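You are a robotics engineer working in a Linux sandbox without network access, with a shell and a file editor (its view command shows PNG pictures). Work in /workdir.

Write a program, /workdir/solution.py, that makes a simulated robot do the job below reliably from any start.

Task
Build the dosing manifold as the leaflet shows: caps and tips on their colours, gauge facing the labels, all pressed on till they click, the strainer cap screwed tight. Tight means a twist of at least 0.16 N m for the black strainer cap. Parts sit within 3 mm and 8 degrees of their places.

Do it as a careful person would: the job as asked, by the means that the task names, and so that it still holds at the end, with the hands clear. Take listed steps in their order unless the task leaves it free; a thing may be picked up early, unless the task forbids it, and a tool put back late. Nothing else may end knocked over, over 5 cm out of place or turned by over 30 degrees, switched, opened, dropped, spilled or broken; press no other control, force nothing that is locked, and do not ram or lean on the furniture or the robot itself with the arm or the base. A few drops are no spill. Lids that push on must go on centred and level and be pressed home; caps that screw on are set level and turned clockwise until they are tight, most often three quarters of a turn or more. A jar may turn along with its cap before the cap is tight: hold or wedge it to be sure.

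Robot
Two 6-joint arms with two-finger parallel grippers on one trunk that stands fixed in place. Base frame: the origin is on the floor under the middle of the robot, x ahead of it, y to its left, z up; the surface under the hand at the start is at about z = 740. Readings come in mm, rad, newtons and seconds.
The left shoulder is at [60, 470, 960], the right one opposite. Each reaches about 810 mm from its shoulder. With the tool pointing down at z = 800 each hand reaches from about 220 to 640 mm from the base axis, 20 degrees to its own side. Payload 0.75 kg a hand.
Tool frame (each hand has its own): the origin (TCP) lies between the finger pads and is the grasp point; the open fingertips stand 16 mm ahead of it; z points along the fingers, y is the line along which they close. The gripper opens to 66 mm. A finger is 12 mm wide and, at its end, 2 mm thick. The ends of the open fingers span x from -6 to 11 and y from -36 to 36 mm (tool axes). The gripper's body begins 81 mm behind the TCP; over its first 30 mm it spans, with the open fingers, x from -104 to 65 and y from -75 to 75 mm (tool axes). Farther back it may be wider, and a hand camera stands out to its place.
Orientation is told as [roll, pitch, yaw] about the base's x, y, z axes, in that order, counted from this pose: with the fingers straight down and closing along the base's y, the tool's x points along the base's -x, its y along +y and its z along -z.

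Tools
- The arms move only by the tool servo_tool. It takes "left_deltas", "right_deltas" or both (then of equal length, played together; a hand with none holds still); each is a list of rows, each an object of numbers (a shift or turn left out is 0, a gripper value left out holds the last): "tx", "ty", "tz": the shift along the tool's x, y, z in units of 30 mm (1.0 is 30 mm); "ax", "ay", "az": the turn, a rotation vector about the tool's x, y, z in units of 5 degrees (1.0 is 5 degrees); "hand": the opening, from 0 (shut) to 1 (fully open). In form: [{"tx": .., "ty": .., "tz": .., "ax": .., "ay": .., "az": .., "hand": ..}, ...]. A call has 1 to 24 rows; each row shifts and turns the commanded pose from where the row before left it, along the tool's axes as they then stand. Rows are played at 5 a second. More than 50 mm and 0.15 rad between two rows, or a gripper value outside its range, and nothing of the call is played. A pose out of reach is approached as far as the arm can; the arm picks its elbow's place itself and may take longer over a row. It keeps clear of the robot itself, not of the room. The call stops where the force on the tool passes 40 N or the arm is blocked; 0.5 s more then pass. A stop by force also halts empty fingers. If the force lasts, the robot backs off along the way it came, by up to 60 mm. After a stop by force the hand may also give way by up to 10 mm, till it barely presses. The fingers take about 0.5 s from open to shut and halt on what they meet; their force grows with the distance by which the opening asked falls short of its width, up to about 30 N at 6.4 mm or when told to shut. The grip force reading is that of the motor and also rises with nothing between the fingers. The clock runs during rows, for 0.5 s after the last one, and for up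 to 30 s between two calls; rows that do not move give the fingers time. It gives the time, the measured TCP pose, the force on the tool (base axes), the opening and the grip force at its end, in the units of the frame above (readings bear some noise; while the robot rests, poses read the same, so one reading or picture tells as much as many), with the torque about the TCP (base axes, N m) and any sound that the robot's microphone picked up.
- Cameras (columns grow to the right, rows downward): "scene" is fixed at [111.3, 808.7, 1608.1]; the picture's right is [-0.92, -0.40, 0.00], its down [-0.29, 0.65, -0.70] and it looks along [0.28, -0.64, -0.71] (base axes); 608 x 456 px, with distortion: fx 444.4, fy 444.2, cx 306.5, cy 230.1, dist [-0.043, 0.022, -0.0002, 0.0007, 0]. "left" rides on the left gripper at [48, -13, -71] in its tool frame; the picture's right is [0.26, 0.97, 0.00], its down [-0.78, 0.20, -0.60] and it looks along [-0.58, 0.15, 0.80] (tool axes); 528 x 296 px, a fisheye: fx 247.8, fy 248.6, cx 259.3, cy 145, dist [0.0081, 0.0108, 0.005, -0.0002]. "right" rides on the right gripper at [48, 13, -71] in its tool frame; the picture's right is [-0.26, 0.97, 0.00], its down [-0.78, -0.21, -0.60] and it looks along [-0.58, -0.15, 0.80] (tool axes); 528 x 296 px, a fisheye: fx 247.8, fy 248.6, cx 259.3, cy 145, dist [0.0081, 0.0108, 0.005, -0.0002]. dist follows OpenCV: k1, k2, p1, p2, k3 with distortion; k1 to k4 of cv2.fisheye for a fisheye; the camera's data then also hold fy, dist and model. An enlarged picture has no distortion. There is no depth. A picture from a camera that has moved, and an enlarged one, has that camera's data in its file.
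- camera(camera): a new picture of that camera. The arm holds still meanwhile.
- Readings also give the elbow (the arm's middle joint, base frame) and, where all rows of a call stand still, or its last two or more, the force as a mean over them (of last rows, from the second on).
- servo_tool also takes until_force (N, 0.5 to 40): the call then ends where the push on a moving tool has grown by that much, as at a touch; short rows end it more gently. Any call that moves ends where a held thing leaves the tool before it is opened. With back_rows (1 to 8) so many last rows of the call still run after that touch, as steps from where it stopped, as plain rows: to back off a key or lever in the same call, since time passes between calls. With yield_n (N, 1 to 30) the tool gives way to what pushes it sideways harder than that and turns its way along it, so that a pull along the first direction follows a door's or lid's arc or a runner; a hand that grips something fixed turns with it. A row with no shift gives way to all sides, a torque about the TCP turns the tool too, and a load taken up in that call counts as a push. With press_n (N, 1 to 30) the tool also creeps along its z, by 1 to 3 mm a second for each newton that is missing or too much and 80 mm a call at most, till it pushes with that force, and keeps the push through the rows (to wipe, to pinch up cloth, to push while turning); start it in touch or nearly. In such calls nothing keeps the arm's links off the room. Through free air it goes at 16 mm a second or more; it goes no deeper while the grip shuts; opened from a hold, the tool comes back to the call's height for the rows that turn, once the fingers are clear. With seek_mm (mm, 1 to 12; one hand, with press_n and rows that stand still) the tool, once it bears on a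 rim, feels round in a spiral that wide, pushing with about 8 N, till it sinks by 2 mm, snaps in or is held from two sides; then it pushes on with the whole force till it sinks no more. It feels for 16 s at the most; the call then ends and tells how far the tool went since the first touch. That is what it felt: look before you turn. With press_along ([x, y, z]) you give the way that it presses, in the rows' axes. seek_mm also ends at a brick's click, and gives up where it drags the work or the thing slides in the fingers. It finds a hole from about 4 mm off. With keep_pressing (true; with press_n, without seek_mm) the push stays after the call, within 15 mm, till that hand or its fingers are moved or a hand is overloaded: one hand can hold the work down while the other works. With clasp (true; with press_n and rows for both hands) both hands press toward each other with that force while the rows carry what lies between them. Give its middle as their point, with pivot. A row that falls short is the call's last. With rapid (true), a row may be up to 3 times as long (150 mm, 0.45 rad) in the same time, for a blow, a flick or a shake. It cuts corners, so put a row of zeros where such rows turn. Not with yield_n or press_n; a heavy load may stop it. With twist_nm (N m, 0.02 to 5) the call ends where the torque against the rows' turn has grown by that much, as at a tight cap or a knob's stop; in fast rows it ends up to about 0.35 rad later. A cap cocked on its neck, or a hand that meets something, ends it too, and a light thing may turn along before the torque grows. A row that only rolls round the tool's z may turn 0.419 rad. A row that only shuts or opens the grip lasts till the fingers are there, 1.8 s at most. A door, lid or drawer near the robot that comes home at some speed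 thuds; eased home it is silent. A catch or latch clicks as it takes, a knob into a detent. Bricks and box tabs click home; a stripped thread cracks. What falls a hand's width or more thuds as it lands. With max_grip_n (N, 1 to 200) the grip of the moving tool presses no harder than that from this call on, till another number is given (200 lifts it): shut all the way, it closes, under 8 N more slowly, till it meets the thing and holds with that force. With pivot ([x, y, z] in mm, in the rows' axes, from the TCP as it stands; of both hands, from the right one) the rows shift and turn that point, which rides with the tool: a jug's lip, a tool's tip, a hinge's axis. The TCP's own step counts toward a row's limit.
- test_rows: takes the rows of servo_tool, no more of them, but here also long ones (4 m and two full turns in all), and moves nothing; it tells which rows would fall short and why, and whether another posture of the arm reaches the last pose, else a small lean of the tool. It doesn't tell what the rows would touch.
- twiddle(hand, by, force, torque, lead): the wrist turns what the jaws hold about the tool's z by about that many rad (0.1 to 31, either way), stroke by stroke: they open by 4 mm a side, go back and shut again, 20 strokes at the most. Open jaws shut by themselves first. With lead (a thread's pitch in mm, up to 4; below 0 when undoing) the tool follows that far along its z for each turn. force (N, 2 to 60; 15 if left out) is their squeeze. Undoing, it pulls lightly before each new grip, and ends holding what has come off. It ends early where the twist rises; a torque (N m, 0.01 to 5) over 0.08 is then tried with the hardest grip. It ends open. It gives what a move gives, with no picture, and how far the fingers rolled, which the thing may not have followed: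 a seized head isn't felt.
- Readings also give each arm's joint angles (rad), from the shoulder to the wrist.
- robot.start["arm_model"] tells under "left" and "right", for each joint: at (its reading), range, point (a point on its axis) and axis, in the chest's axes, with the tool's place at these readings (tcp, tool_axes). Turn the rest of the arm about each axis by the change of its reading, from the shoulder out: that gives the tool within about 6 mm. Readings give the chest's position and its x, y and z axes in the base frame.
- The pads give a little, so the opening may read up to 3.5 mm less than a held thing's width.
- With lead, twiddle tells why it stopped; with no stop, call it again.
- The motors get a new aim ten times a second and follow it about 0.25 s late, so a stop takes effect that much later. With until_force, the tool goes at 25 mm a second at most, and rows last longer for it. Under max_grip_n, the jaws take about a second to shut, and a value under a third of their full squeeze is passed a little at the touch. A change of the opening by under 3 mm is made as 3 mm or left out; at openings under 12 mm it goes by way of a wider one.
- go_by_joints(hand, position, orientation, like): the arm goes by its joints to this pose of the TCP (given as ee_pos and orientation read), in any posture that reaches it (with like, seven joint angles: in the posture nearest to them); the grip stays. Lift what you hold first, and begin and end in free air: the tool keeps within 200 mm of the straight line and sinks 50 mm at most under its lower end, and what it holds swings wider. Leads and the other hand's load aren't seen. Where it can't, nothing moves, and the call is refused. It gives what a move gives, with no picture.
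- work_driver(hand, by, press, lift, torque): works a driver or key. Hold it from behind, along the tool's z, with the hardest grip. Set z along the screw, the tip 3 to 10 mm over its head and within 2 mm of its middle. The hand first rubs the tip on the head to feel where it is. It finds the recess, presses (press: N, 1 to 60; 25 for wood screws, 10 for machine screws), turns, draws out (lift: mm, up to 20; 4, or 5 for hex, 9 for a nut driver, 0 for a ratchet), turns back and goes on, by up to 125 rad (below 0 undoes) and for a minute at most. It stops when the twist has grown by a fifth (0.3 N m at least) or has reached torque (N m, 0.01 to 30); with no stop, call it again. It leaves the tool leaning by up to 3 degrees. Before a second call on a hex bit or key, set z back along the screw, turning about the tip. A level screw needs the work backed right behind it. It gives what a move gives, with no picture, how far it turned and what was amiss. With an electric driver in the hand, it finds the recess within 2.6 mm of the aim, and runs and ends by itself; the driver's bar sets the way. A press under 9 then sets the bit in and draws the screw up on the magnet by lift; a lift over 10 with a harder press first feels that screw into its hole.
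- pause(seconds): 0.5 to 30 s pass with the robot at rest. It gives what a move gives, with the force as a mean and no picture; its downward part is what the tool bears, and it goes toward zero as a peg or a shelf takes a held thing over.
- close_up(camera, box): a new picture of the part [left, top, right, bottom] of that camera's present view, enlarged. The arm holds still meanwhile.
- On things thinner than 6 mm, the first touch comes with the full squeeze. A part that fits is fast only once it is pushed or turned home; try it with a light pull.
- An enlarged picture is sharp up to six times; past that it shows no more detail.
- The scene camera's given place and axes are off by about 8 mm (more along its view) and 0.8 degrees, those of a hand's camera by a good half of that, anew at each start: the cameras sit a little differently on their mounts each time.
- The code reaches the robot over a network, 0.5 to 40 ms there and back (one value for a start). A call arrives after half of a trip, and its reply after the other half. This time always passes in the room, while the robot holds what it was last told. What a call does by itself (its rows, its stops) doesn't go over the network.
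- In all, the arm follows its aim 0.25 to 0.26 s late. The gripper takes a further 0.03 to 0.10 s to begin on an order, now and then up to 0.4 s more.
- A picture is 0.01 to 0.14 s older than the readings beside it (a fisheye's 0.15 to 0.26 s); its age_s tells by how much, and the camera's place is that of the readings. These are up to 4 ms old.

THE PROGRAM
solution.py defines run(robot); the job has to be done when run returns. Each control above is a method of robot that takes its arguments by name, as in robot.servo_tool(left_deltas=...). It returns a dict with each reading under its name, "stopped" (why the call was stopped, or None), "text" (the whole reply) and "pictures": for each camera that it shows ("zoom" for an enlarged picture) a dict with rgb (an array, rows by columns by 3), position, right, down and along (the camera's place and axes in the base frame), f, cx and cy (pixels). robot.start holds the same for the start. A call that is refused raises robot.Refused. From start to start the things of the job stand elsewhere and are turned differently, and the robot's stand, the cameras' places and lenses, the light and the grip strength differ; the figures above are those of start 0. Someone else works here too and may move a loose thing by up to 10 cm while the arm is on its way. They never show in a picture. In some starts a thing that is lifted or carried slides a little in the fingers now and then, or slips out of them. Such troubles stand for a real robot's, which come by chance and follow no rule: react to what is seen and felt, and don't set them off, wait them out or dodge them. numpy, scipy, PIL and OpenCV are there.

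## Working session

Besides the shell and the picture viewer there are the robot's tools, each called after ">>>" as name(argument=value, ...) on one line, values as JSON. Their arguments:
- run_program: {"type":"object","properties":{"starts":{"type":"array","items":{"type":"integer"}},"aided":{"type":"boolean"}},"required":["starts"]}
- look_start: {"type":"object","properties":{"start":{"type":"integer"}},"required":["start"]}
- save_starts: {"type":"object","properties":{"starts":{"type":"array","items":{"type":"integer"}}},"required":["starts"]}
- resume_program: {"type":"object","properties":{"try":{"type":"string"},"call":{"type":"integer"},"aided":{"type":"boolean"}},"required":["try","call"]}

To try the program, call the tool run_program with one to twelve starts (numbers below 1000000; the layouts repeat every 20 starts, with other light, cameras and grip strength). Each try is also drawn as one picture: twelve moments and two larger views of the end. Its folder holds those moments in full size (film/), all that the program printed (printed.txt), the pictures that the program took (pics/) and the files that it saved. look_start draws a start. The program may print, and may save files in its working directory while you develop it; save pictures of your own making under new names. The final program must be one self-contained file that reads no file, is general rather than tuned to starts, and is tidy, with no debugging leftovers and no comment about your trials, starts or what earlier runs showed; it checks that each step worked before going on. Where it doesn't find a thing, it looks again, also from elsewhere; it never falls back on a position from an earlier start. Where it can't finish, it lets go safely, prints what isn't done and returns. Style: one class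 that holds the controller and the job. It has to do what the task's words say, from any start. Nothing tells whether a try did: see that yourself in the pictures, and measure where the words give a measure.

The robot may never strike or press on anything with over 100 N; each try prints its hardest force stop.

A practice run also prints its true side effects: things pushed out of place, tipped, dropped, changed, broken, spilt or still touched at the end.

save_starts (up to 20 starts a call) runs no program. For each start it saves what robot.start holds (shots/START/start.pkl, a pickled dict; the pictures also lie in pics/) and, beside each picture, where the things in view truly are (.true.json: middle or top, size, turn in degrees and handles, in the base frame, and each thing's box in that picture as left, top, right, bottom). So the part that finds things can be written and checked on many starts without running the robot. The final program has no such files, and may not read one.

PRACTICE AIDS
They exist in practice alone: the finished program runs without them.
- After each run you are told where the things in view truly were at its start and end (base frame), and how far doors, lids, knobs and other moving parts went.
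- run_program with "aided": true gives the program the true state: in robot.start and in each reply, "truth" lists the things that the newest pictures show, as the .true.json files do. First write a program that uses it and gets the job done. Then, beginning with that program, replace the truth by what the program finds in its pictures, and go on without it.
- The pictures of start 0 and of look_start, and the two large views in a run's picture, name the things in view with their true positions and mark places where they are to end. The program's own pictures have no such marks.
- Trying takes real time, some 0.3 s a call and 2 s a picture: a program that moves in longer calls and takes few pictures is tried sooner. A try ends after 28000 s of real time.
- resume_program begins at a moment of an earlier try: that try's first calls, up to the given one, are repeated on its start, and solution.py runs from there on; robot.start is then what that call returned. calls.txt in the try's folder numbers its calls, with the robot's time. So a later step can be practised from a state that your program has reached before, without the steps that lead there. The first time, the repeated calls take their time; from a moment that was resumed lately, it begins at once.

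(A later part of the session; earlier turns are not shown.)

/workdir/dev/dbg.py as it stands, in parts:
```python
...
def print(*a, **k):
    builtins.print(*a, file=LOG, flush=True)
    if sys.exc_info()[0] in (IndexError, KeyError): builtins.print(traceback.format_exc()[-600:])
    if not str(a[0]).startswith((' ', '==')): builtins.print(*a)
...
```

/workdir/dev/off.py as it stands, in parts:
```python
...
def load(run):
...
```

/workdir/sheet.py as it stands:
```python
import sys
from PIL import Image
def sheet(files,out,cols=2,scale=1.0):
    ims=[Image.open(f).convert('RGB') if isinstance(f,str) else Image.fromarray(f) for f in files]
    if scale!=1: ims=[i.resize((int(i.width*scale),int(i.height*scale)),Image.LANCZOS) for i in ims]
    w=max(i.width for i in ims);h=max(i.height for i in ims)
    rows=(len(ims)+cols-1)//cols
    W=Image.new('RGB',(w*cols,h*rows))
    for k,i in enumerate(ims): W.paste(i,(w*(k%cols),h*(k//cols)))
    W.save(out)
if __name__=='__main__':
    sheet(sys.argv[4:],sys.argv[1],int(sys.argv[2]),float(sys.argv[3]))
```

>>> run_program(starts=[47,48,49,50,51,52])

```text
start 47: the program ran to its end; ended at 1614 s after 1028 calls; force stops 0; side effects: none; picture: runs/028_start47/film.png
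truly, at the start (base frame, mm): white venturi insert middle [615.0, 205.0, 766.0], turned -90.0 degrees; white venturi insert middle [615.0, 140.0, 766.0], turned -90.0 degrees; white venturi insert middle [615.0, -270.0, 766.0], turned -90.0 degrees; white venturi insert middle [615.0, -335.0, 766.0], turned -90.0 degrees; steel mesh strainer middle [625.0, 60.0, 766.0], turned -90.0 degrees; red valve cap middle [450.0, -275.0, 770.0], turned -90.0 degrees; red metering tip middle [525.0, 220.0, 763.0], turned -90.0 degrees; yellow valve cap middle [450.0, 145.0, 770.0], turned -90.0 degrees; yellow metering tip middle [525.0, -350.0, 763.0], turned -90.0 degrees; blue valve cap middle [450.0, -350.0, 770.0], turned -90.0 degrees; blue metering tip middle [525.0, 150.0, 763.0], turned -90.0 degrees; green valve cap middle [450.0, 220.0, 770.0], turned -90.0 degrees; green metering tip middle [525.0, -280.0, 763.0], turned -90.0 degrees; black strainer cap middle [625.0, -65.0, 769.0], turned -90.0 degrees; pressure gauge middle [625.0, -185.0, 784.0], turned -90.0 degrees; manifold block middle [490.0, -62.0, 780.0], turned -90.0 degrees
truly, at the end (base frame, mm): white venturi insert middle [511.0, -7.0, 809.0], turned -112.0 degrees; white venturi insert middle [512.0, -63.0, 809.0], turned -110.0 degrees; steel mesh strainer middle [466.0, 47.0, 806.0], turned -102.0 degrees; red valve cap middle [511.0, -8.0, 811.0], turned -84.0 degrees; red metering tip middle [465.0, -8.0, 807.0], turned -108.0 degrees; yellow valve cap middle [512.0, -64.0, 811.0], turned -125.0 degrees; yellow metering tip middle [466.0, -64.0, 807.0], turned -71.0 degrees; blue valve cap middle [512.0, -120.0, 811.0], turned -70.0 degrees; blue metering tip middle [466.0, -120.0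, 807.0], turned -78.0 degrees; green valve cap middle [513.0, -176.0, 811.0], turned -144.0 degrees; green metering tip middle [467.0, -176.0, 808.0], turned -78.0 degrees; black strainer cap middle [465.0, 48.0, 809.0], turned -36.0 degrees; pressure gauge middle [511.0, 48.0, 828.0], turned -90.0 degrees; teal work t-shirt middle [561.0, 394.0, 786.0], its own corners (two of the hem, then the upper outer ends) [[604.0, 492.0, 742.0], [585.0, 460.0, 741.0], [521.0, 490.0, 770.0], [536.0, 490.0, 744.0]], the middle of its top edge [539.0, 335.0, 819.0], 12% lying open; manifold block middle [489.0, -61.0, 780.0], turned -90.0 degrees; orange towel middle [542.0, -520.0, 763.0], its own corners [[518.0, -564.0, 743.0], [651.0, -635.0, 751.0], [655.0, -569.0, 765.0], [405.0, -508.0, 743.0]], 26% lying open
Setback with the insert for the green socket: injected.
Setback with the yellow cap: injected.
Setback with the blue cap: injected.
Setback with the green cap: injected.
Setback with the strainer cap: injected.
The manifold is built.

start 48: the program ran to its end; ended at 1715 s after 1109 calls; force stops 0; side effects: none; picture: runs/028_start48/film.png
truly, at the start (base frame, mm): white venturi insert middle [615.0, 205.0, 766.0], turned -90.0 degrees; white venturi insert middle [615.0, 140.0, 766.0], turned -90.0 degrees; white venturi insert middle [615.0, -270.0, 766.0], turned -90.0 degrees; white venturi insert middle [615.0, -335.0, 766.0], turned -90.0 degrees; steel mesh strainer middle [625.0, 60.0, 766.0], turned -90.0 degrees; red valve cap middle [450.0, -275.0, 770.0], turned -90.0 degrees; red metering tip middle [525.0, 220.0, 763.0], turned -90.0 degrees; yellow valve cap middle [450.0, 145.0, 770.0], turned -90.0 degrees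; yellow metering tip middle [525.0, -350.0, 763.0], turned -90.0 degrees; blue valve cap middle [450.0, -350.0, 770.0], turned -90.0 degrees; blue metering tip middle [525.0, 150.0, 763.0], turned -90.0 degrees; green valve cap middle [450.0, 220.0, 770.0], turned -90.0 degrees; green metering tip middle [525.0, -280.0, 763.0], turned -90.0 degrees; black strainer cap middle [625.0, -65.0, 769.0], turned -90.0 degrees; pressure gauge middle [625.0, -185.0, 784.0], turned -90.0 degrees; manifold block middle [490.0, -62.0, 780.0], turned -90.0 degrees
truly, at the end (base frame, mm): white venturi insert middle [511.0, -8.0, 809.0], turned -115.0 degrees; white venturi insert middle [512.0, -63.0, 809.0], turned -111.0 degrees; red valve cap middle [512.0, -8.0, 811.0], turned -71.0 degrees; red metering tip middle [466.0, -8.0, 807.0], turned -104.0 degrees; yellow valve cap middle [512.0, -64.0, 811.0], turned -126.0 degrees; yellow metering tip middle [466.0, -64.0, 807.0], turned -61.0 degrees; blue valve cap middle [512.0, -120.0, 811.0], turned -67.0 degrees; blue metering tip middle [466.0, -120.0, 807.0], turned -80.0 degrees; green valve cap middle [512.0, -176.0, 811.0], turned -144.0 degrees; green metering tip middle [466.0, -176.0, 807.0], turned -74.0 degrees; black strainer cap middle [466.0, 48.0, 809.0], turned -44.0 degrees; pressure gauge middle [512.0, 48.0, 828.0], turned -89.0 degrees; teal work t-shirt middle [561.0, 394.0, 786.0], its own corners (two of the hem, then the upper outer ends) [[604.0, 492.0, 742.0], [585.0, 460.0, 741.0], [521.0, 490.0, 770.0], [536.0, 490.0, 744.0]], the middle of its top edge [539.0, 335.0, 819.0], 12% lying open; manifold block middle [489.0, -61.0, 780.0], turned -90.0 degrees; orange towel middle [542.0, -520.0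, 763.0], its own corners [[518.0, -564.0, 743.0], [651.0, -635.0, 751.0], [655.0, -569.0, 765.0], [405.0, -508.0, 743.0]], 26% lying open; dosing manifold kit board middle [539.0, -65.0, 751.0], turned -90.0 degrees
Setback with the insert for the red socket: injected.
Setback with the insert for the blue socket: injected.
Setback with the blue cap: injected.
Setback with the yellow tip: injected.
Setback with the green tip: injected.
The manifold is built.

start 49: the program ran to its end; ended at 2076 s after 1129 calls; force stops 0; side effects: none; picture: runs/028_start49/film.png
truly, at the start (base frame, mm): white venturi insert middle [615.0, 205.0, 766.0], turned -90.0 degrees; white venturi insert middle [615.0, 140.0, 766.0], turned -90.0 degrees; white venturi insert middle [615.0, -270.0, 766.0], turned -90.0 degrees; white venturi insert middle [615.0, -335.0, 766.0], turned -90.0 degrees; steel mesh strainer middle [625.0, 60.0, 766.0], turned -90.0 degrees; red valve cap middle [450.0, -275.0, 770.0], turned -90.0 degrees; red metering tip middle [525.0, 220.0, 763.0], turned -90.0 degrees; yellow valve cap middle [450.0, 145.0, 770.0], turned -90.0 degrees; yellow metering tip middle [525.0, -350.0, 763.0], turned -90.0 degrees; blue valve cap middle [450.0, -350.0, 770.0], turned -90.0 degrees; blue metering tip middle [525.0, 150.0, 763.0], turned -90.0 degrees; green valve cap middle [450.0, 220.0, 770.0], turned -90.0 degrees; green metering tip middle [525.0, -280.0, 763.0], turned -90.0 degrees; black strainer cap middle [625.0, -65.0, 769.0], turned -90.0 degrees; pressure gauge middle [625.0, -185.0, 784.0], turned -90.0 degrees; manifold block middle [490.0, -62.0, 780.0], turned -90.0 degrees
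truly, at the end (base frame, mm): white venturi insert middle [511.0, -7.0, 809.0], turned -111.0 degrees; white venturi insert middle [512.0, -64.0, 809.0], turned 21.0 degrees; steel mesh strainer middle [466.0, 48.0, 806.0], turned -92.0 degrees; red valve cap middle [512.0, -7.0, 811.0], turned -66.0 degrees; red metering tip middle [466.0, -8.0, 807.0], turned -106.0 degrees; yellow valve cap middle [512.0, -63.0, 811.0], turned -127.0 degrees; yellow metering tip middle [466.0, -64.0, 807.0], turned -65.0 degrees; blue valve cap middle [512.0, -119.0, 811.0], turned -69.0 degrees; blue metering tip middle [466.0, -120.0, 807.0], turned -134.0 degrees; green valve cap middle [513.0, -175.0, 811.0], turned -146.0 degrees; green metering tip middle [467.0, -176.0, 807.0], turned -74.0 degrees; black strainer cap middle [465.0, 48.0, 809.0], turned -58.0 degrees; pressure gauge middle [393.0, -59.0, 757.0], turned -89.0 degrees; teal work t-shirt middle [561.0, 394.0, 786.0], its own corners (two of the hem, then the upper outer ends) [[604.0, 492.0, 742.0], [585.0, 460.0, 741.0], [521.0, 491.0, 770.0], [535.0, 490.0, 744.0]], the middle of its top edge [539.0, 335.0, 819.0], 12% lying open; manifold block middle [489.0, -61.0, 780.0], turned -90.0 degrees; orange towel middle [542.0, -519.0, 763.0], its own corners [[518.0, -563.0, 743.0], [651.0, -635.0, 751.0], [655.0, -569.0, 765.0], [405.0, -508.0, 743.0]], 26% lying open
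Setback with the insert for the yellow socket: injected.
Setback with the red tip: injected.
Setback with the blue tip: injected.
Setback with the strainer cap: injected.
Setback with the gauge: injected.
Not done: gauge.

start 50: the program ran to its end; ended at 1669 s after 761 calls; force stops 0; side effects: none; picture: runs/028_start50/film.png
truly, at the start (base frame, mm): white venturi insert middle [615.0, 205.0, 766.0], turned -90.0 degrees; white venturi insert middle [615.0, 140.0, 766.0], turned -90.0 degrees; white venturi insert middle [615.0, -270.0, 766.0], turned -90.0 degrees; white venturi insert middle [615.0, -335.0, 766.0], turned -90.0 degrees; steel mesh strainer middle [625.0, 60.0, 766.0], turned -90.0 degrees; red valve cap middle [450.0, -275.0, 770.0], turned -90.0 degrees; red metering tip middle [525.0, 220.0, 763.0], turned -90.0 degrees; yellow valve cap middle [450.0, 145.0, 770.0], turned -90.0 degrees; yellow metering tip middle [525.0, -350.0, 763.0], turned -90.0 degrees; blue valve cap middle [450.0, -350.0, 770.0], turned -90.0 degrees; blue metering tip middle [525.0, 150.0, 763.0], turned -90.0 degrees; green valve cap middle [450.0, 220.0, 770.0], turned -90.0 degrees; green metering tip middle [525.0, -280.0, 763.0], turned -90.0 degrees; black strainer cap middle [625.0, -65.0, 769.0], turned -90.0 degrees; pressure gauge middle [625.0, -185.0, 784.0], turned -90.0 degrees; manifold block middle [490.0, -62.0, 780.0], turned -90.0 degrees
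truly, at the end (base frame, mm): white venturi insert middle [610.0, 143.0, 769.0], turned -99.0 degrees; steel mesh strainer middle [344.0, 68.0, 749.0], turned -107.0 degrees; red valve cap middle [513.0, -9.0, 811.0], turned -53.0 degrees; red metering tip middle [467.0, -9.0, 807.0], turned -110.0 degrees; yellow valve cap middle [513.0, -65.0, 811.0], turned -29.0 degrees; yellow metering tip middle [467.0, -65.0, 807.0], turned -61.0 degrees; blue valve cap middle [513.0, -121.0, 811.0], turned -71.0 degrees; blue metering tip middle [467.0, -121.0, 807.0], turned -83.0 degrees; green valve cap middle [450.0, 220.0, 770.0], turned -90.0 degrees; green metering tip middle [467.0, -177.0, 807.0], turned -77.0 degrees; black strainer cap middle [625.0, -65.0, 769.0], turned -90.0 degrees; pressure gauge middle [513.0, 47.0, 828.0], turned -91.0 degrees; teal work t-shirt middle [561.0, 394.0, 786.0], its own corners (two of the hem, then the upper outer ends) [[604.0, 492.0, 742.0], [585.0, 460.0, 741.0], [521.0, 490.0, 770.0], [536.0, 490.0, 744.0]], the middle of its top edge [539.0, 335.0, 819.0], 12% lying open; manifold block middle [490.0, -62.0, 780.0], turned -90.0 degrees; orange towel middle [542.0, -520.0, 763.0], its own corners [[518.0, -564.0, 743.0], [651.0, -635.0, 751.0], [655.0, -569.0, 765.0], [405.0, -508.0, 743.0]], 26% lying open; dosing manifold kit board middle [540.0, -65.0, 751.0], turned -90.0 degrees
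Setback with the insert for the yellow socket: injected.
Leaving the insert for the green socket: it was not found.
Setback with the yellow cap: injected.
Setback with the strainer: injected.
Leaving the strainer: no hand can get at it.
Leaving the insert for the green socket: it was not found.
Leaving the strainer: no hand can get at it.
Not done: insert for the green socket, green cap, strainer, strainer cap.

start 51: the program ran to its end; ended at 11 s after 5 calls; force stops 3, the hardest at 52 N; side effects: none; picture: runs/028_start51/film.png
truly, at the start (base frame, mm): white venturi insert middle [615.0, 205.0, 766.0], turned -90.0 degrees; white venturi insert middle [615.0, 140.0, 766.0], turned -90.0 degrees; white venturi insert middle [615.0, -270.0, 766.0], turned -90.0 degrees; white venturi insert middle [615.0, -335.0, 766.0], turned -90.0 degrees; steel mesh strainer middle [625.0, 60.0, 766.0], turned -90.0 degrees; red valve cap middle [450.0, -275.0, 770.0], turned -90.0 degrees; red metering tip middle [525.0, 220.0, 763.0], turned -90.0 degrees; yellow valve cap middle [450.0, 145.0, 770.0], turned -90.0 degrees; yellow metering tip middle [525.0, -350.0, 763.0], turned -90.0 degrees; blue valve cap middle [450.0, -350.0, 770.0], turned -90.0 degrees; blue metering tip middle [525.0, 150.0, 763.0], turned -90.0 degrees; green valve cap middle [450.0, 220.0, 770.0], turned -90.0 degrees; green metering tip middle [525.0, -280.0, 763.0], turned -90.0 degrees; black strainer cap middle [625.0, -65.0, 769.0], turned -90.0 degrees; pressure gauge middle [625.0, -185.0, 784.0], turned -90.0 degrees; teal work t-shirt middle [561.0, 394.0, 786.0], its own corners (two of the hem, then the upper outer ends) [[604.0, 492.0, 742.0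], [585.0, 460.0, 741.0], [521.0, 491.0, 770.0], [535.0, 490.0, 744.0]], the middle of its top edge [539.0, 335.0, 819.0], 12% lying open
truly, at the end (base frame, mm): white venturi insert middle [615.0, 205.0, 766.0], turned -90.0 degrees; white venturi insert middle [615.0, 140.0, 766.0], turned -90.0 degrees; white venturi insert middle [615.0, -270.0, 766.0], turned -90.0 degrees; white venturi insert middle [615.0, -335.0, 766.0], turned -90.0 degrees; steel mesh strainer middle [625.0, 60.0, 766.0], turned -90.0 degrees; red valve cap middle [450.0, -275.0, 770.0], turned -90.0 degrees; red metering tip middle [525.0, 220.0, 763.0], turned -90.0 degrees; yellow valve cap middle [450.0, 145.0, 770.0], turned -90.0 degrees; yellow metering tip middle [525.0, -350.0, 763.0], turned -90.0 degrees; blue valve cap middle [450.0, -350.0, 770.0], turned -90.0 degrees; blue metering tip middle [525.0, 150.0, 763.0], turned -90.0 degrees; green valve cap middle [450.0, 220.0, 770.0], turned -90.0 degrees; green metering tip middle [525.0, -280.0, 763.0], turned -90.0 degrees; black strainer cap middle [625.0, -65.0, 769.0], turned -90.0 degrees; pressure gauge middle [625.0, -185.0, 784.0], turned -90.0 degrees; teal work t-shirt middle [561.0, 394.0, 786.0], its own corners (two of the hem, then the upper outer ends) [[604.0, 492.0, 742.0], [585.0, 460.0, 741.0], [521.0, 491.0, 770.0], [535.0, 490.0, 744.0]], the middle of its top edge [539.0, 335.0, 819.0], 12% lying open
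Setback with the first look round: the left arm was stopped: stopped in row 4 (left hand): the force on the tool passed its limit at 50 N (the readings are from after the stop); the commanded pose is now the measured one.
Setback with the first look round: the left arm was stopped: stopped in row 4 (left hand): the force on the tool passed its limit at 50 N (the readings are from after the stop); the commanded pose is now the measured one.
Setback with the first look round: the left arm was stopped: stopped in row 4 (left hand): the force on the tool passed its limit at 52 N (the readings are from after the stop); the commanded pose is now the measured one.
Not done: insert for the red socket, insert for the yellow socket, insert for the blue socket, insert for the green socket, red cap, yellow cap, blue cap, green cap, red tip, yellow tip, blue tip, green tip, strainer, strainer cap, gauge.

start 52: the program ran to its end; ended at 4769 s after 1744 calls; force stops 0; side effects: none; picture: runs/028_start52/film.png
truly, at the start (base frame, mm): white venturi insert middle [615.0, 205.0, 766.0], turned -90.0 degrees; white venturi insert middle [615.0, 140.0, 766.0], turned -90.0 degrees; white venturi insert middle [615.0, -270.0, 766.0], turned -90.0 degrees; white venturi insert middle [615.0, -335.0, 766.0], turned -90.0 degrees; steel mesh strainer middle [625.0, 60.0, 766.0], turned -90.0 degrees; red valve cap middle [450.0, -275.0, 770.0], turned -90.0 degrees; red metering tip middle [525.0, 220.0, 763.0], turned -90.0 degrees; yellow valve cap middle [450.0, 145.0, 770.0], turned -90.0 degrees; yellow metering tip middle [525.0, -350.0, 763.0], turned -90.0 degrees; blue valve cap middle [450.0, -350.0, 770.0], turned -90.0 degrees; blue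 metering tip middle [525.0, 150.0, 763.0], turned -90.0 degrees; green valve cap middle [450.0, 220.0, 770.0], turned -90.0 degrees; green metering tip middle [525.0, -280.0, 763.0], turned -90.0 degrees; black strainer cap middle [625.0, -65.0, 769.0], turned -90.0 degrees; pressure gauge middle [625.0, -185.0, 784.0], turned -90.0 degrees; manifold block middle [490.0, -62.0, 780.0], turned -90.0 degrees
truly, at the end (base frame, mm): white venturi insert middle [512.0, -8.0, 809.0], turned -114.0 degrees; white venturi insert middle [512.0, -64.0, 809.0], turned -111.0 degrees; steel mesh strainer middle [466.0, 48.0, 806.0], turned -111.0 degrees; red valve cap middle [513.0, -9.0, 811.0], turned -46.0 degrees; red metering tip middle [467.0, -9.0, 807.0], turned -113.0 degrees; yellow valve cap middle [513.0, -65.0, 811.0], turned -79.0 degrees; yellow metering tip middle [467.0, -65.0, 807.0], turned -68.0 degrees; blue valve cap middle [513.0, -121.0, 811.0], turned -70.0 degrees; blue metering tip middle [467.0, -121.0, 807.0], turned -131.0 degrees; green valve cap middle [513.0, -177.0, 811.0], turned 80.0 degrees; green metering tip middle [467.0, -177.0, 807.0], turned -76.0 degrees; black strainer cap middle [196.0, 242.0, 758.0], turned -40.0 degrees; pressure gauge middle [481.0, 17.0, 807.0], turned -174.0 degrees; manifold block middle [490.0, -62.0, 780.0], turned -90.0 degrees; teal work t-shirt middle [561.0, 394.0, 786.0], its own corners (two of the hem, then the upper outer ends) [[604.0, 492.0, 742.0], [585.0, 460.0, 741.0], [521.0, 491.0, 770.0], [535.0, 490.0, 744.0]], the middle of its top edge [539.0, 335.0, 819.0], 12% lying open; orange towel middle [542.0, -519.0, 763.0], its own corners [[518.0, -563.0, 743.0], [651.0, -635.0, 751.0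], [655.0, -569.0, 765.0], [405.0, -508.0, 743.0]], 26% lying open
Setback with the insert for the blue socket: injected.
Setback with the blue cap: injected.
Setback with the green cap: injected.
Setback with the strainer cap: injected.
Setback with the strainer cap: the right arm was stopped: stopped in row 10 (right hand): the arm was blocked (arm near the robot's body); the commanded pose is now the measured one.
Setback with the strainer cap: the right arm was stopped: stopped in row 10 (right hand): the arm was blocked (arm near the robot's body); the commanded pose is now the measured one.
Setback with the gauge: injected.
Leaving the gauge: no hand can get at it.
Setback with the strainer cap: the right arm was stopped: stopped in row 10 (right hand): the arm was blocked (arm near the robot's body); the commanded pose is now the measured one.
Leaving the strainer cap: it was not found.
Leaving the gauge: no hand can get at it.
Not done: strainer cap, gauge.
```

```bash
cd /workdir; cat runs/028_start51/log.txt | cut -c1-220; cat runs/028_start51/calls.txt | cut -c1-700 | head; ls runs/028_start51 runs/028_start51/film; python dev/summ.py '028*'
```

```text
    move 1 l d 326  err [131.7 286.8  69.7] F [13.7  3.6  3.2] w 66.0 ['stopped in row 4 (left hand): the force on the tool passed its limit at 50 N (the readings are from after the stop); the commanded pose is now the m
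Setback with the first look round: the left arm was stopped: stopped in row 4 (left hand): the force on the tool passed its limit at 50 N (the readings are from after the stop); the commanded pose is now the measured one
    move 3 l d 323  err [127.7 282.6  73.5] F [11.6  3.9  2.9] w 66.0 ['stopped in row 4 (left hand): the force on the tool passed its limit at 50 N (the readings are from after the stop); the commanded pose is now the m
Setback with the first look round: the left arm was stopped: stopped in row 4 (left hand): the force on the tool passed its limit at 50 N (the readings are from after the stop); the commanded pose is now the measured one
    move 4 l d 319  err [123.4 278.3  79.0] F [7.4 2.2 2.9] w 66.0 ['stopped in row 4 (left hand): the force on the tool passed its limit at 52 N (the readings are from after the stop); the commanded pose is now the mea'
Setback with the first look round: the left arm was stopped: stopped in row 4 (left hand): the force on the tool passed its limit at 52 N (the readings are from after the stop); the commanded pose is now the measured one
    move 8 l d 315  err [-1.6  0.9 -1.1] F [ 0.4 -0.2  4.8] w 66.0  
    move 11 r d 147  err [1.3 1.5 1.9] F [3.7 3.9 3.8] w 66.0  
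Not done: insert for the red socket, insert for the yellow socket, insert for the blue socket, insert for the green socket, red cap, yellow cap, blue cap, green cap, red tip, yellow tip, blue tip, green tip, strainer, st
1 1.3 s servo_tool
2 2.6 s servo_tool
3 3.9 s servo_tool
4 7.8 s servo_tool
5 11.3 s servo_tool
runs/028_start51:
calls.txt
film
film.png
fits.pkl
log.txt
pics
printed.txt
solution.py

runs/028_start51/film:
00_0s.png
01_0s.png
02_0s.png
03_8s.png
04_8s.png
05_8s.png
06_8s.png
07_8s.png
08_8s.png
09_11s.png
10_11s.png
11_11s.png
028_start47 turn 1168 free max 0.12 end 0.03 0.23 0.25 0.24 0.38 0.39 
     INJ lift insert for the green socket [ 618.3 -334.8  773.2]; Setback with the insert for the green socket: injected.; LOCATE insert for the green socket True [ 618.8 -330.7  776.8]; again insert for the green socket right; INJ lift yellow cap [450.7 144.3 774.7]; Setback with the yellow cap: injected.; LOCATE yellow cap True [450.3 147.5 777.2]; again yellow cap left; INJ lift blue cap [ 452.4 -348.8  774.8]; Setback with the blue cap: injected.; LOCATE blue cap True [ 452.0 -345.7  775.3]; again blue cap right; INJ rise green cap [454.5 218.8 855.8]; Setback with the green cap: injected.; LOCATE green cap True [453.8 221.8 860.1]; again green cap left; INJ rise strainer cap [624.9 -63.5 810.1]; Setback with the strainer cap: injected.; LOCATE strainer cap True [625.6 -58.4 817.4]; again strainer cap right
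028_start48 turn 1121 free max 0.11 end 0.01 0.16 0.23 0.28 0.32 0.38 
     INJ lift insert for the red socket [617.3 210.2 770.9]; Setback with the insert for the red socket: injected.; LOCATE insert for the red socket True [631.1 208.2 774.9]; again insert for the red socket left; INJ rise insert for the blue socket [ 620.2 -269.3  807.7]; Setback with the insert for the blue socket: injected.; LOCATE insert for the blue socket True [ 621.3 -269.7  808.9]; again insert for the blue socket right; INJ lift blue cap [ 450.6 -350.5  773.3]; Setback with the blue cap: injected.; LOCATE blue cap True [ 450.0 -348.0  774.5]; again blue cap right; INJ lift yellow tip [ 525.6 -351.1  774.4]; Setback with the yellow tip: injected.; LOCATE yellow tip True [ 524.9 -350.0  775.6]; again yellow tip right; INJ rise green tip [ 525.1 -281.4  858.0]; Setback with the green tip: injected.; LOCATE green tip True [ 525.9 -278.7  859.1]; again green tip right
028_start49 turn 1129 free max 0.10 end 0.06 0.14 0.22 0.33 0.28 0.35 
     INJ over insert for the yellow socket [505.4 -56.3 831.1]; Setback with the insert for the yellow socket: injected.; finish insert for the yellow socket; insert for the yellow socket 0.21 [-0.0 -0.0 -1.4] [-0.3  0.5  0.0] 33; LOCATE insert for the yellow socket True [510.2 -51.4 791.4]; MOVED insert for the yellow socket left[478.2 -48.3 799.9]; INJ rise red tip [527.7 219.7 833.5]; Setback with the red tip: injected.; LOCATE red tip True [507.7 233.4 834.7]; again red tip left; INJ lift blue tip [526.9 147.7 771.6]; Setback with the blue tip: injected.; LOCATE blue tip True [510.2 162.1 772.2]; again blue tip left; INJ rise strainer cap [622.7 -64.2 809.0]; Setback with the strainer cap: injected.; LOCATE strainer cap True [620.6 -43.4 811.6]; again strainer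 cap right; INJ mid gauge [437.5 -61.0 860.4]; Setback with the gauge: injected.; LOCATE gauge True [433.8 -53.6 860.2]; MOVED gauge right[393.3 -59.9 760.5]; LOCATE gauge True [423.8 -51.2 765.3]; MOVED gauge right[393.6 -59.9 759.4]; LOCATE gauge True [423.9 -51.3 765.4]; MOVED gauge right[393.6 -59.9 759.6]; LOCATE gauge True [423.9 -51.2 765.5]; MOVED gauge right[393.6 -59.9 759.6]; LOCATE gauge True [423.9 -51.2 765.7]; MOVED gauge right[393.5 -59.9 759.8]; LOCATE gauge True [423.8 -51.2 765.7]; MOVED gauge right[393.7 -59.9 759.1]; LOCATE gauge True [424.0 -51.2 765.2]; MOVED gauge right[393.5 -60.0 759.7]; LOCATE gauge True [423.9 -51.2 765.7]; MOVED gauge right[393.5 -60.0 759.7]; LOCATE gauge True [423.8 -51.2 765.9]; MOVED gauge right[393.5 -59.9 759.6]; LOCATE gauge True [423.9 -51.2 765.7]; MOVED gauge right[393.6 -60.0 759.6]; LOCATE gauge True [423.9 -51.2 765.6]; MOVED gauge right[393.6 -59.9 759.6]; LOCATE gauge True [423.9 -51.2 765.6]; MOVED gauge right[393.7 -60.0 758.7]; LOCATE gauge True [424.0 -51.3 764.9]; MOVED gauge right[393.9 -59.6 759.0]; LOCATE gauge True [424.0 -51.4 766.0]; Not done: gauge.
028_start50 turn 0 free max 0.00 end  
     INJ lift insert for the yellow socket [617.4 137.6 772.3]; Setback with the insert for the yellow socket: injected.; LOCATE insert for the yellow socket True [614.3 139.3 776.4]; LOCATE insert for the green socket True None; Leaving the insert for the green socket: it was not found.; INJ mid yellow cap [473.9  68.5 861.3]; Setback with the yellow cap: injected.; LOCATE yellow cap True [472.3  71.3 862.7]; again yellow cap left; again yellow cap left; INJ over strainer [458.9  55.2 827.5]; Setback with the strainer: injected.; finish strainer; strainer 0.19 [-0.4  0.2 -2.6] [-0.6 -0.9 -0.0] 222; LOCATE strainer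 True [463.7  50.6 790.2]; MOVED strainer left[472.8  45.9 799.3]; LOCATE strainer True [467.1  65.1 802.1]; Leaving the strainer: no hand can get at it.; LOCATE insert for the green socket True None; Leaving the insert for the green socket: it was not found.; Leaving the strainer: no hand can get at it.; Not done: insert for the green socket, green cap, strainer, strainer c
028_start51 turn 0 free max 0.00 end  
     STOP ; Setback with the first look round: the left arm was stopped: stopped i; STOP ; Setback with the first look round: the left arm was stopped: stopped i; STOP ; Setback with the first look round: the left arm was stopped: stopped i; Not done: insert for the red socket, insert for the yellow socket, ins
028_start52 turn 0 free max 0.00 end  
     INJ lift insert for the blue socket [ 616.7 -264.4  774.7]; Setback with the insert for the blue socket: injected.; LOCATE insert for the blue socket True [ 601.2 -286.2  780.7]; again insert for the blue socket right; INJ lift blue cap [ 449.5 -349.0  775.8]; Setback with the blue cap: injected.; LOCATE blue cap True [ 427.6 -356.2  779.3]; again blue cap right; INJ over green cap [342.7   6.7 779.1]; Setback with the green cap: injected.; LOCATE green cap True [347.2   5.8 779.3]; again green cap left; again green cap right; INJ mid strainer cap [374.9 -12.0 859.2]; Setback with the strainer cap: injected.; LOCATE strainer cap True [376.6 -15.8 861.5]; MOVED strainer cap left[447.0  54.9 805.5]; LOCATE strainer cap True [453.6  26.9 807.2]; MOVED strainer cap right[ 158.1 -450.8  768.2]; LOCATE strainer cap True [ 146.9 -437.6  770.6]; MOVED strainer cap right[ 159.5 -467.4  768.0]; LOCATE strainer cap True [ 147.0 -454.3  770.6]; STOP strainer cap right; Setback with the strainer cap: the right arm was stopped: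 stopped in r; LOCATE strainer cap True [ 147.0 -454.3  770.6]; MOVED strainer cap left[538.4 283.5 766.8]; LOCATE strainer cap True [565.1 285.7 767.8]; MOVED strainer cap right[ 158.7 -465.0  768.2]; LOCATE strainer cap True [ 146.4 -451.8  770.9]; STOP strainer cap right; Setback with the strainer cap: the right arm was stopped: stopped in r; LOCATE strainer cap True [ 146.4 -451.8  770.9]; INJ over gauge [505.5  42.0 829.7]; Setback with the gauge: injected.; finish gauge; gauge 0.14 [-0.1 -0.1 -2.0] [ 0.4  1.3 -3.4] 477; LOCATE gauge True [520.2  32.8 796.0]; Leaving the gauge: no hand can get at it.; MOVED strainer cap right[ 158.2 -459.7  768.4]; LOCATE strainer cap True [ 146.2 -446.5  770.9]; STOP strainer cap right; Setback with the strainer cap: the right arm was stopped: stopped in r; LOCATE strainer cap True [ 146.2 -446.5  770.9]; MOVED strainer cap right[ 164.0 -288.9  768.4]; LOCATE strainer cap True [ 165.2 -276.7  772.2]; MOVED strainer cap right[ 164.4 -399.5  768.1]; LOCATE strainer cap True [ 157.1 -386.9  770.9]; MOVED strainer cap right[ 167.0 -120.2  769.1]; LOCATE strainer cap True [ 181.1 -108.6  773.5]; MOVED strainer cap right[ 155.5 -440.2  768.2]; LOCATE strainer cap True [ 145.1 -426.9  770.6]; MOVED strainer cap right[ 159.4 -440.2  768.0]; LOCATE strainer cap True [ 149.0 -427.2  770.5]; Leaving the strainer cap: it was not found.; Leaving the gauge: no hand can get at it.; Not done: strainer cap, gauge.
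```

View /workdir/runs/028_start51/film.png

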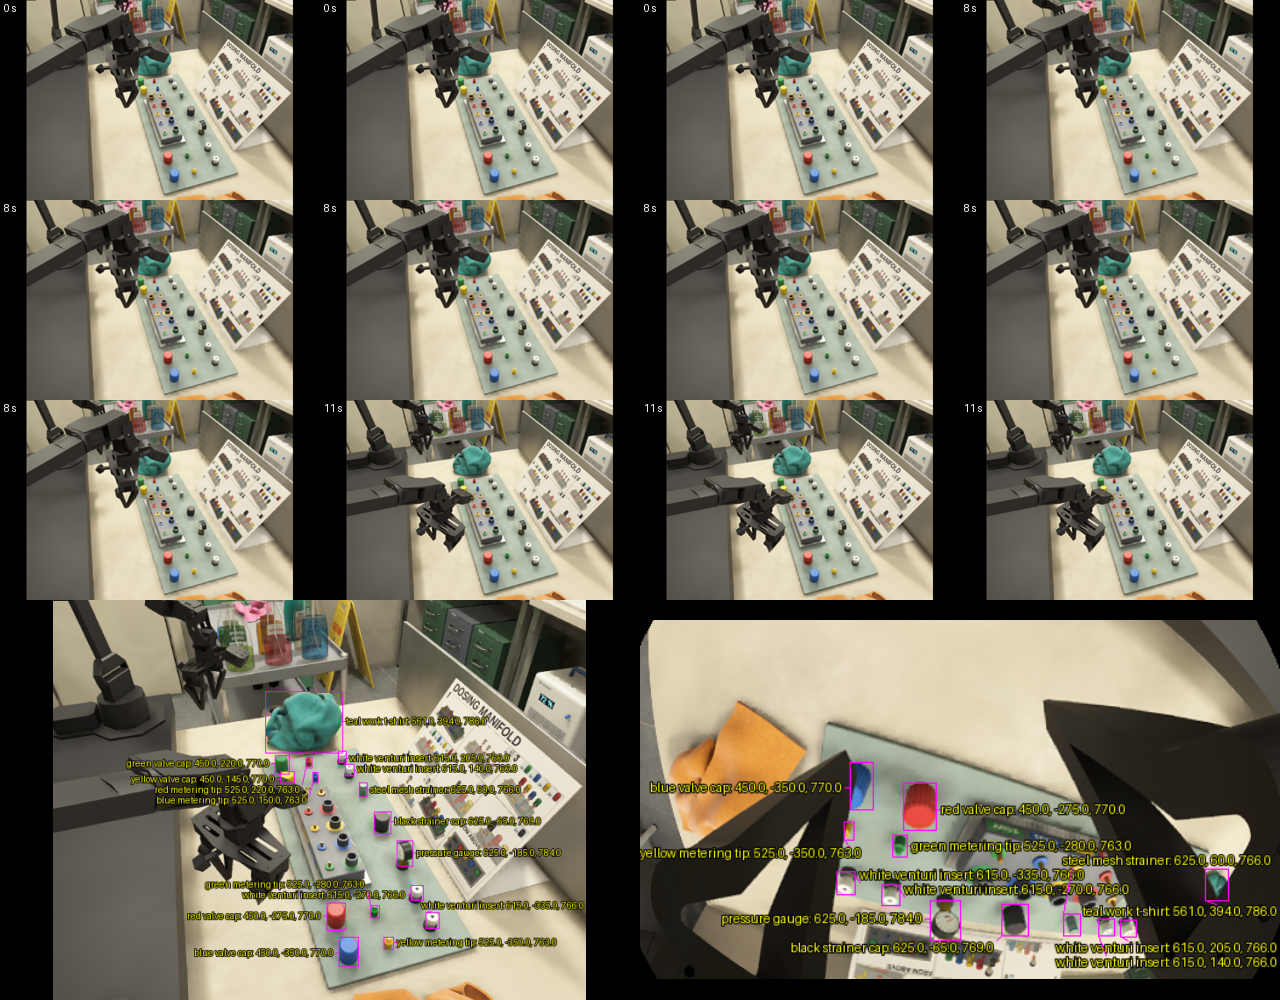

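>>> save_starts(starts=[51])

```text
shots/51: start.pkl, pics/000_scene.true.json, pics/000_right.true.json, pics/000_left.true.json
```

```bash
cd /workdir; python - <<'EOF'
import pickle,glob,numpy as np,os
for d in sorted(glob.glob('shots/*/start.pkl'),key=lambda s:int(s.split('/')[1])):
    s=pickle.load(open(d,'rb'))
    print(d.split('/')[1],s['left_ee_pos'],s['left_elbow'],s['left_contact_force'],s['right_ee_pos'],np.round(s['pictures']['scene']['position']))
EOF
ls shots/51/pics; python sheet.py /tmp/s.png 2 1.1 shots/51/pics/*left.png shots/51/pics/*scene.png runs/028_start51/film/03_8s.png runs/028_start51/film/09_11s.png
```

```text
0 [366.3, 663.4, 1070.4] [113.9, 503.9, 1259.0] [0.9, 0.3, -1.0] [395.4, -318.7, 1049.9] [ 111.  809. 1608.]
1 [279.9, 70.4, 1062.7] [139.0, 326.9, 1218.9] [-0.4, 0.3, 0.0] [366.2, -273.2, 1065.0] [ 338.  642. 1345.]
2 [338.4, 98.1, 1012.5] [160.9, 336.0, 1216.1] [0.6, -1.3, -0.3] [409.8, -252.1, 1012.2] [  76.  496. 1900.]
3 [348.3, 48.8, 1020.5] [182.9, 289.9, 1174.9] [-0.2, -0.5, -0.8] [352.3, -224.4, 1032.7] [  129. -1025.  1526.]
4 [344.5, 75.0, 1010.6] [171.1, 316.0, 1199.0] [-0.2, -0.2, -0.1] [356.0, -217.8, 1029.4] [  92.  322. 1568.]
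5 [364.3, 663.9, 1106.9] [117.0, 506.9, 1258.0] [0.7, 0.8, -0.2] [459.6, -329.7, 1022.5] [ 227.   72. 1913.]
6 [365.2, 662.3, 1101.4] [117.0, 506.0, 1258.2] [-0.2, 0.1, -0.3] [408.8, -299.5, 1043.3] [ -48.  632. 1662.]
7 [341.5, 86.6, 974.7] [167.0, 324.0, 1207.1] [0.1, -0.3, -0.2] [297.3, -191.0, 1104.1] [ 243. -737. 1381.]
8 [348.4, 50.7, 974.2] [180.0, 295.2, 1180.0] [0.1, 0.1, 0.5] [378.9, -285.8, 1079.7] [ 293.  563. 1448.]
9 [342.5, 82.6, 974.8] [169.0, 321.1, 1203.9] [0.2, 0.2, 0.5] [422.0, -295.0, 1005.0] [ 334.  632. 1372.]
10 [366.1, 664.1, 1053.1] [112.9, 504.0, 1259.0] [0.6, 0.3, -0.2] [405.9, -321.2, 1064.3] [   3.  594. 1719.]
11 [344.3, 73.5, 974.5] [171.9, 314.1, 1197.9] [0.1, 0.3, -0.3] [311.6, -166.6, 1056.9] [ 272. -642. 1504.]
12 [348.6, 46.0, 973.8] [182.0, 291.1, 1175.9] [-0.1, 1.1, -0.2] [384.9, -228.8, 1022.3] [  44.  577. 1846.]
13 [364.2, 662.9, 1071.7] [113.1, 504.1, 1259.2] [0.4, 0.5, 0.2] [343.5, -238.2, 1076.8] [ -37.  569. 1714.]
14 [364.9, 663.1, 1056.4] [113.1, 504.1, 1259.1] [1.0, 0.5, -0.9] [374.6, -277.7, 1090.3] [  15.  558. 1756.]
15 [341.7, 86.3, 996.4] [166.0, 325.1, 1208.0] [0.5, -0.5, 0.0] [408.6, -234.5, 1008.1] [ 313.  620. 1366.]
16 [343.0, 80.7, 975.1] [169.0, 320.0, 1202.9] [0.6, -0.1, -0.1] [439.6, -322.3, 1029.9] [ 256.  421. 1583.]
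17 [365.8, 664.5, 1075.5] [113.2, 504.0, 1259.0] [0.4, 0.3, 0.2] [303.9, -180.5, 1085.4] [-123.  902. 1888.]
18 [370.0, 609.5, 1099.0] [99.0, 488.1, 1263.2] [-5.0, -6.2, 3.5] [348.4, -286.7, 1043.2] [  63. -653. 1955.]
19 [366.4, 663.4, 1073.2] [114.0, 504.0, 1259.0] [-0.5, -0.3, 0.2] [361.6, -207.3, 1042.0] [ -52.  923. 1918.]
51 [433.8, 590.5, 1014.5] [170.9, 507.1, 1243.1] [1.0, -0.8, -1.0] [332.4, -253.2, 1085.6] [ 304. -704. 1445.]
000_left.json
000_left.png
000_left.true.json
000_right.json
000_right.png
000_right.true.json
000_scene.json
000_scene.png
000_scene.true.json
```

View /tmp/s.png

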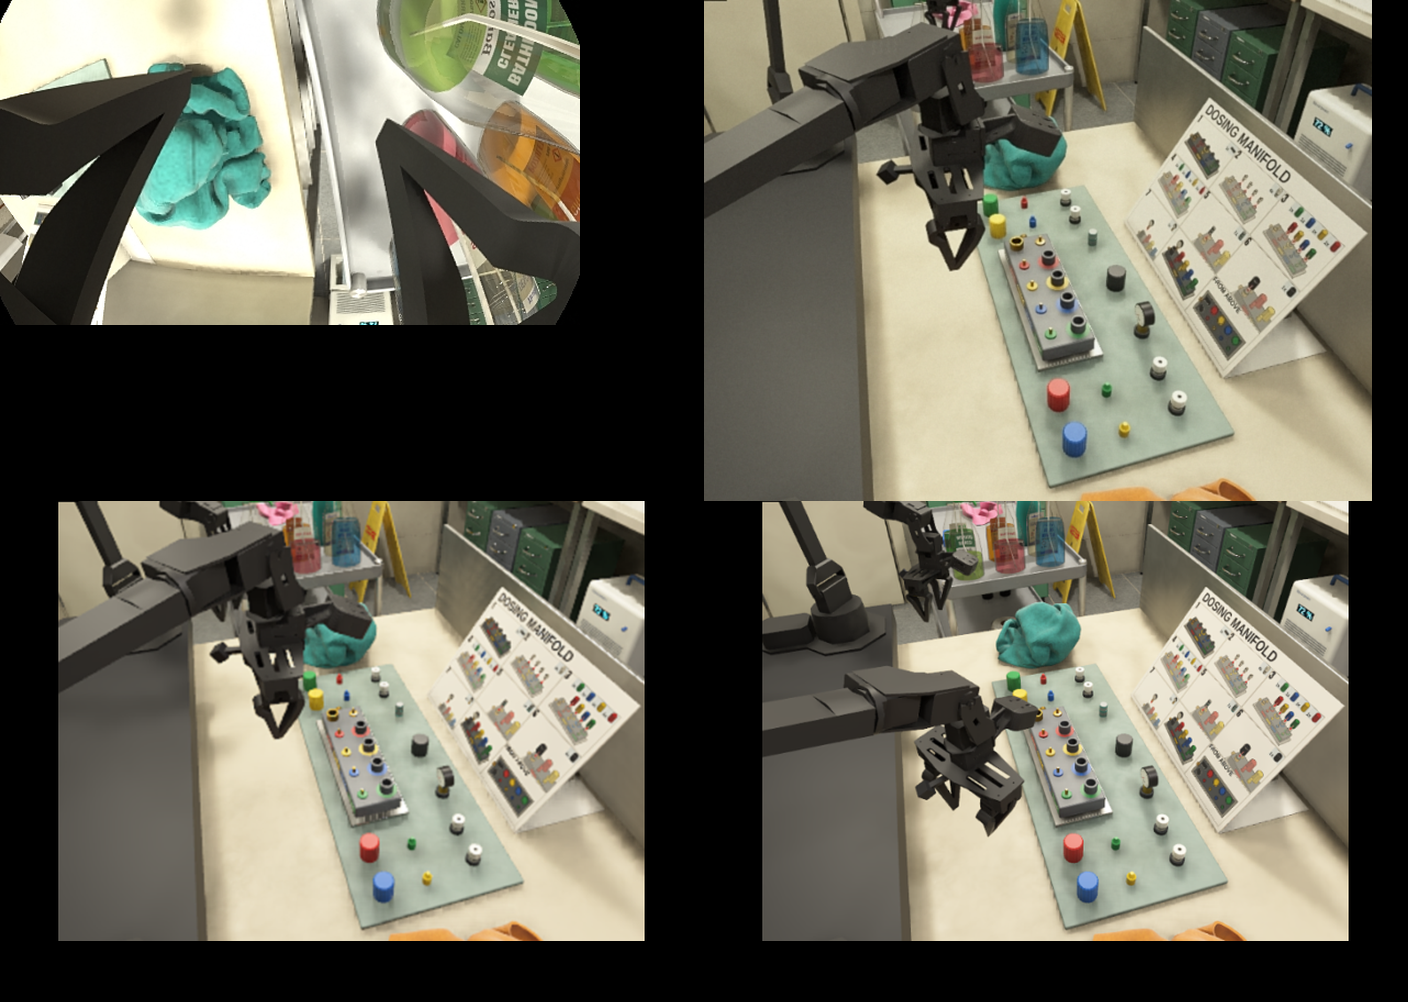

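```bash
cd /workdir; python - <<'EOF'
import pickle,glob,numpy as np,os
for k in (51,18,0,11):
    s=pickle.load(open('shots/%d/start.pkl'%k,'rb'))
    print(k,s['left_ee_pos'],s['left_orientation'],s['left_joint angles'],s['left_contact_force'],s['left_ft_torque'])
EOF
for r in runs/02[5678]*; do echo -n "$(basename $r | cut -c10-): "; grep -m1 "move" $r/log.txt | cut -c12-20 | tr '\n' ' '; done; echo; python sheet.py /tmp/s.png 2 1.2 shots/18/pics/*left.png shots/0/pics/*left.png shots/18/pics/*scene.png shots/3/pics/*scene.png
```

```text
51 [433.8, 590.5, 1014.5] [-0.093, 0.066, -0.481] [-0.319, 0.197, 0.0, 1.473, 0.017, 1.585, -0.801] [1.0, -0.8, -1.0] [0.14, -0.18, -0.03]
18 [370.0, 609.5, 1099.0] [-0.037, -0.013, 0.029] [-0.445, -0.056, 0.0, 1.506, 0.038, 1.695, -0.412] [-5.0, -6.2, 3.5] [0.28, 0.05, 0.11]
0 [366.3, 663.4, 1070.4] [0.0, 0.005, 0.002] [-0.562, 0.012, 0.0, 1.522, -0.003, 1.611, -0.562] [0.9, 0.3, -1.0] [-0.01, -0.04, 0.01]
11 [344.3, 73.5, 974.5] [0.014, 0.01, -0.005] [0.949, 0.485, 0.0, 1.164, 0.002, 1.51, 0.942] [0.1, 0.3, -0.3] [-0.03, -0.01, -0.06]
20: l d 388   21: l d 399   22: l d 271   23: l d 215   24: l d 385   25: l d 244   26: l d 253   27: l d 224   28: l d 364   29: l d 388   30: l d 389   31: l d 386   32: l d 214   33: l d 262   34: l d 258   35: l d 213   36: l d 216   37: l d 252   38: l d 387   39: l d 236   40: l d 225   41: l d 219   42: l d 260   43: l d 387   44: l d 266   45: l d 389   46: l d 390   47: l d 383   48: l d 390   49: l d 231   50: l d 389   51: l d 326   52: l d 387   
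```

View /tmp/s.png

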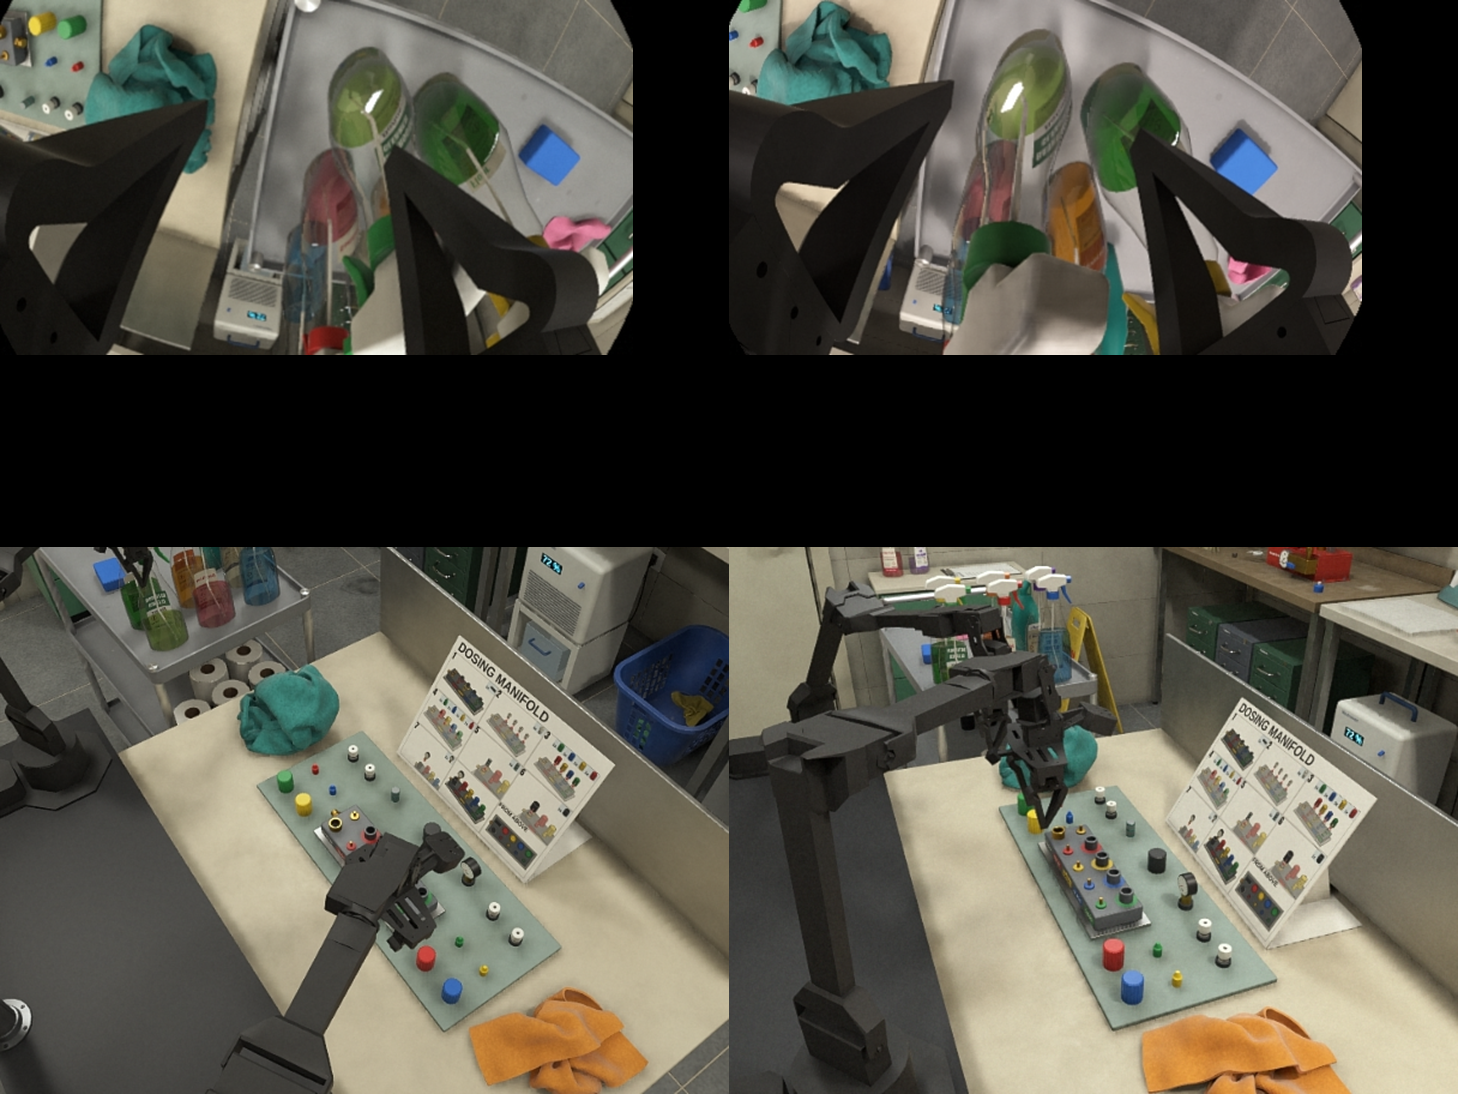

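>>> save_starts(starts=[1000,1001,1002,1003,1004,1005,1006,1007,1008,1009,1010,1011,1012,1013,1014,1015,1016,1017,1018,1019])

```text
shots/1000: start.pkl, pics/000_scene.true.json, pics/000_right.true.json, pics/000_left.true.json
shots/1001: start.pkl, pics/000_scene.true.json, pics/000_right.true.json, pics/000_left.true.json
shots/1002: start.pkl, pics/000_scene.true.json, pics/000_right.true.json, pics/000_left.true.json
shots/1003: start.pkl, pics/000_scene.true.json, pics/000_right.true.json, pics/000_left.true.json
shots/1004: start.pkl, pics/000_scene.true.json, pics/000_right.true.json, pics/000_left.true.json
shots/1005: start.pkl, pics/000_scene.true.json, pics/000_right.true.json, pics/000_left.true.json
shots/1006: start.pkl, pics/000_scene.true.json, pics/000_right.true.json, pics/000_left.true.json
shots/1007: start.pkl, pics/000_scene.true.json, pics/000_right.true.json, pics/000_left.true.json
shots/1008: start.pkl, pics/000_scene.true.json, pics/000_right.true.json, pics/000_left.true.json
shots/1009: start.pkl, pics/000_scene.true.json, pics/000_right.true.json, pics/000_left.true.json
shots/1010: start.pkl, pics/000_scene.true.json, pics/000_right.true.json, pics/000_left.true.json
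shots/1011: start.pkl, pics/000_scene.true.json, pics/000_right.true.json, pics/000_left.true.json
shots/1012: start.pkl, pics/000_scene.true.json, pics/000_right.true.json, pics/000_left.true.json
shots/1013: start.pkl, pics/000_scene.true.json, pics/000_right.true.json, pics/000_left.true.json
shots/1014: start.pkl, pics/000_scene.true.json, pics/000_right.true.json, pics/000_left.true.json
shots/1015: start.pkl, pics/000_scene.true.json, pics/000_right.true.json, pics/000_left.true.json
shots/1016: start.pkl, pics/000_scene.true.json, pics/000_right.true.json, pics/000_left.true.json
shots/1017: start.pkl, pics/000_scene.true.json, pics/000_right.true.json, pics/000_left.true.json
shots/1018: start.pkl, pics/000_scene.true.json, pics/000_right.true.json, pics/000_left.true.json
shots/1019: start.pkl, pics/000_scene.true.json, pics/000_right.true.json, pics/000_left.true.json
```

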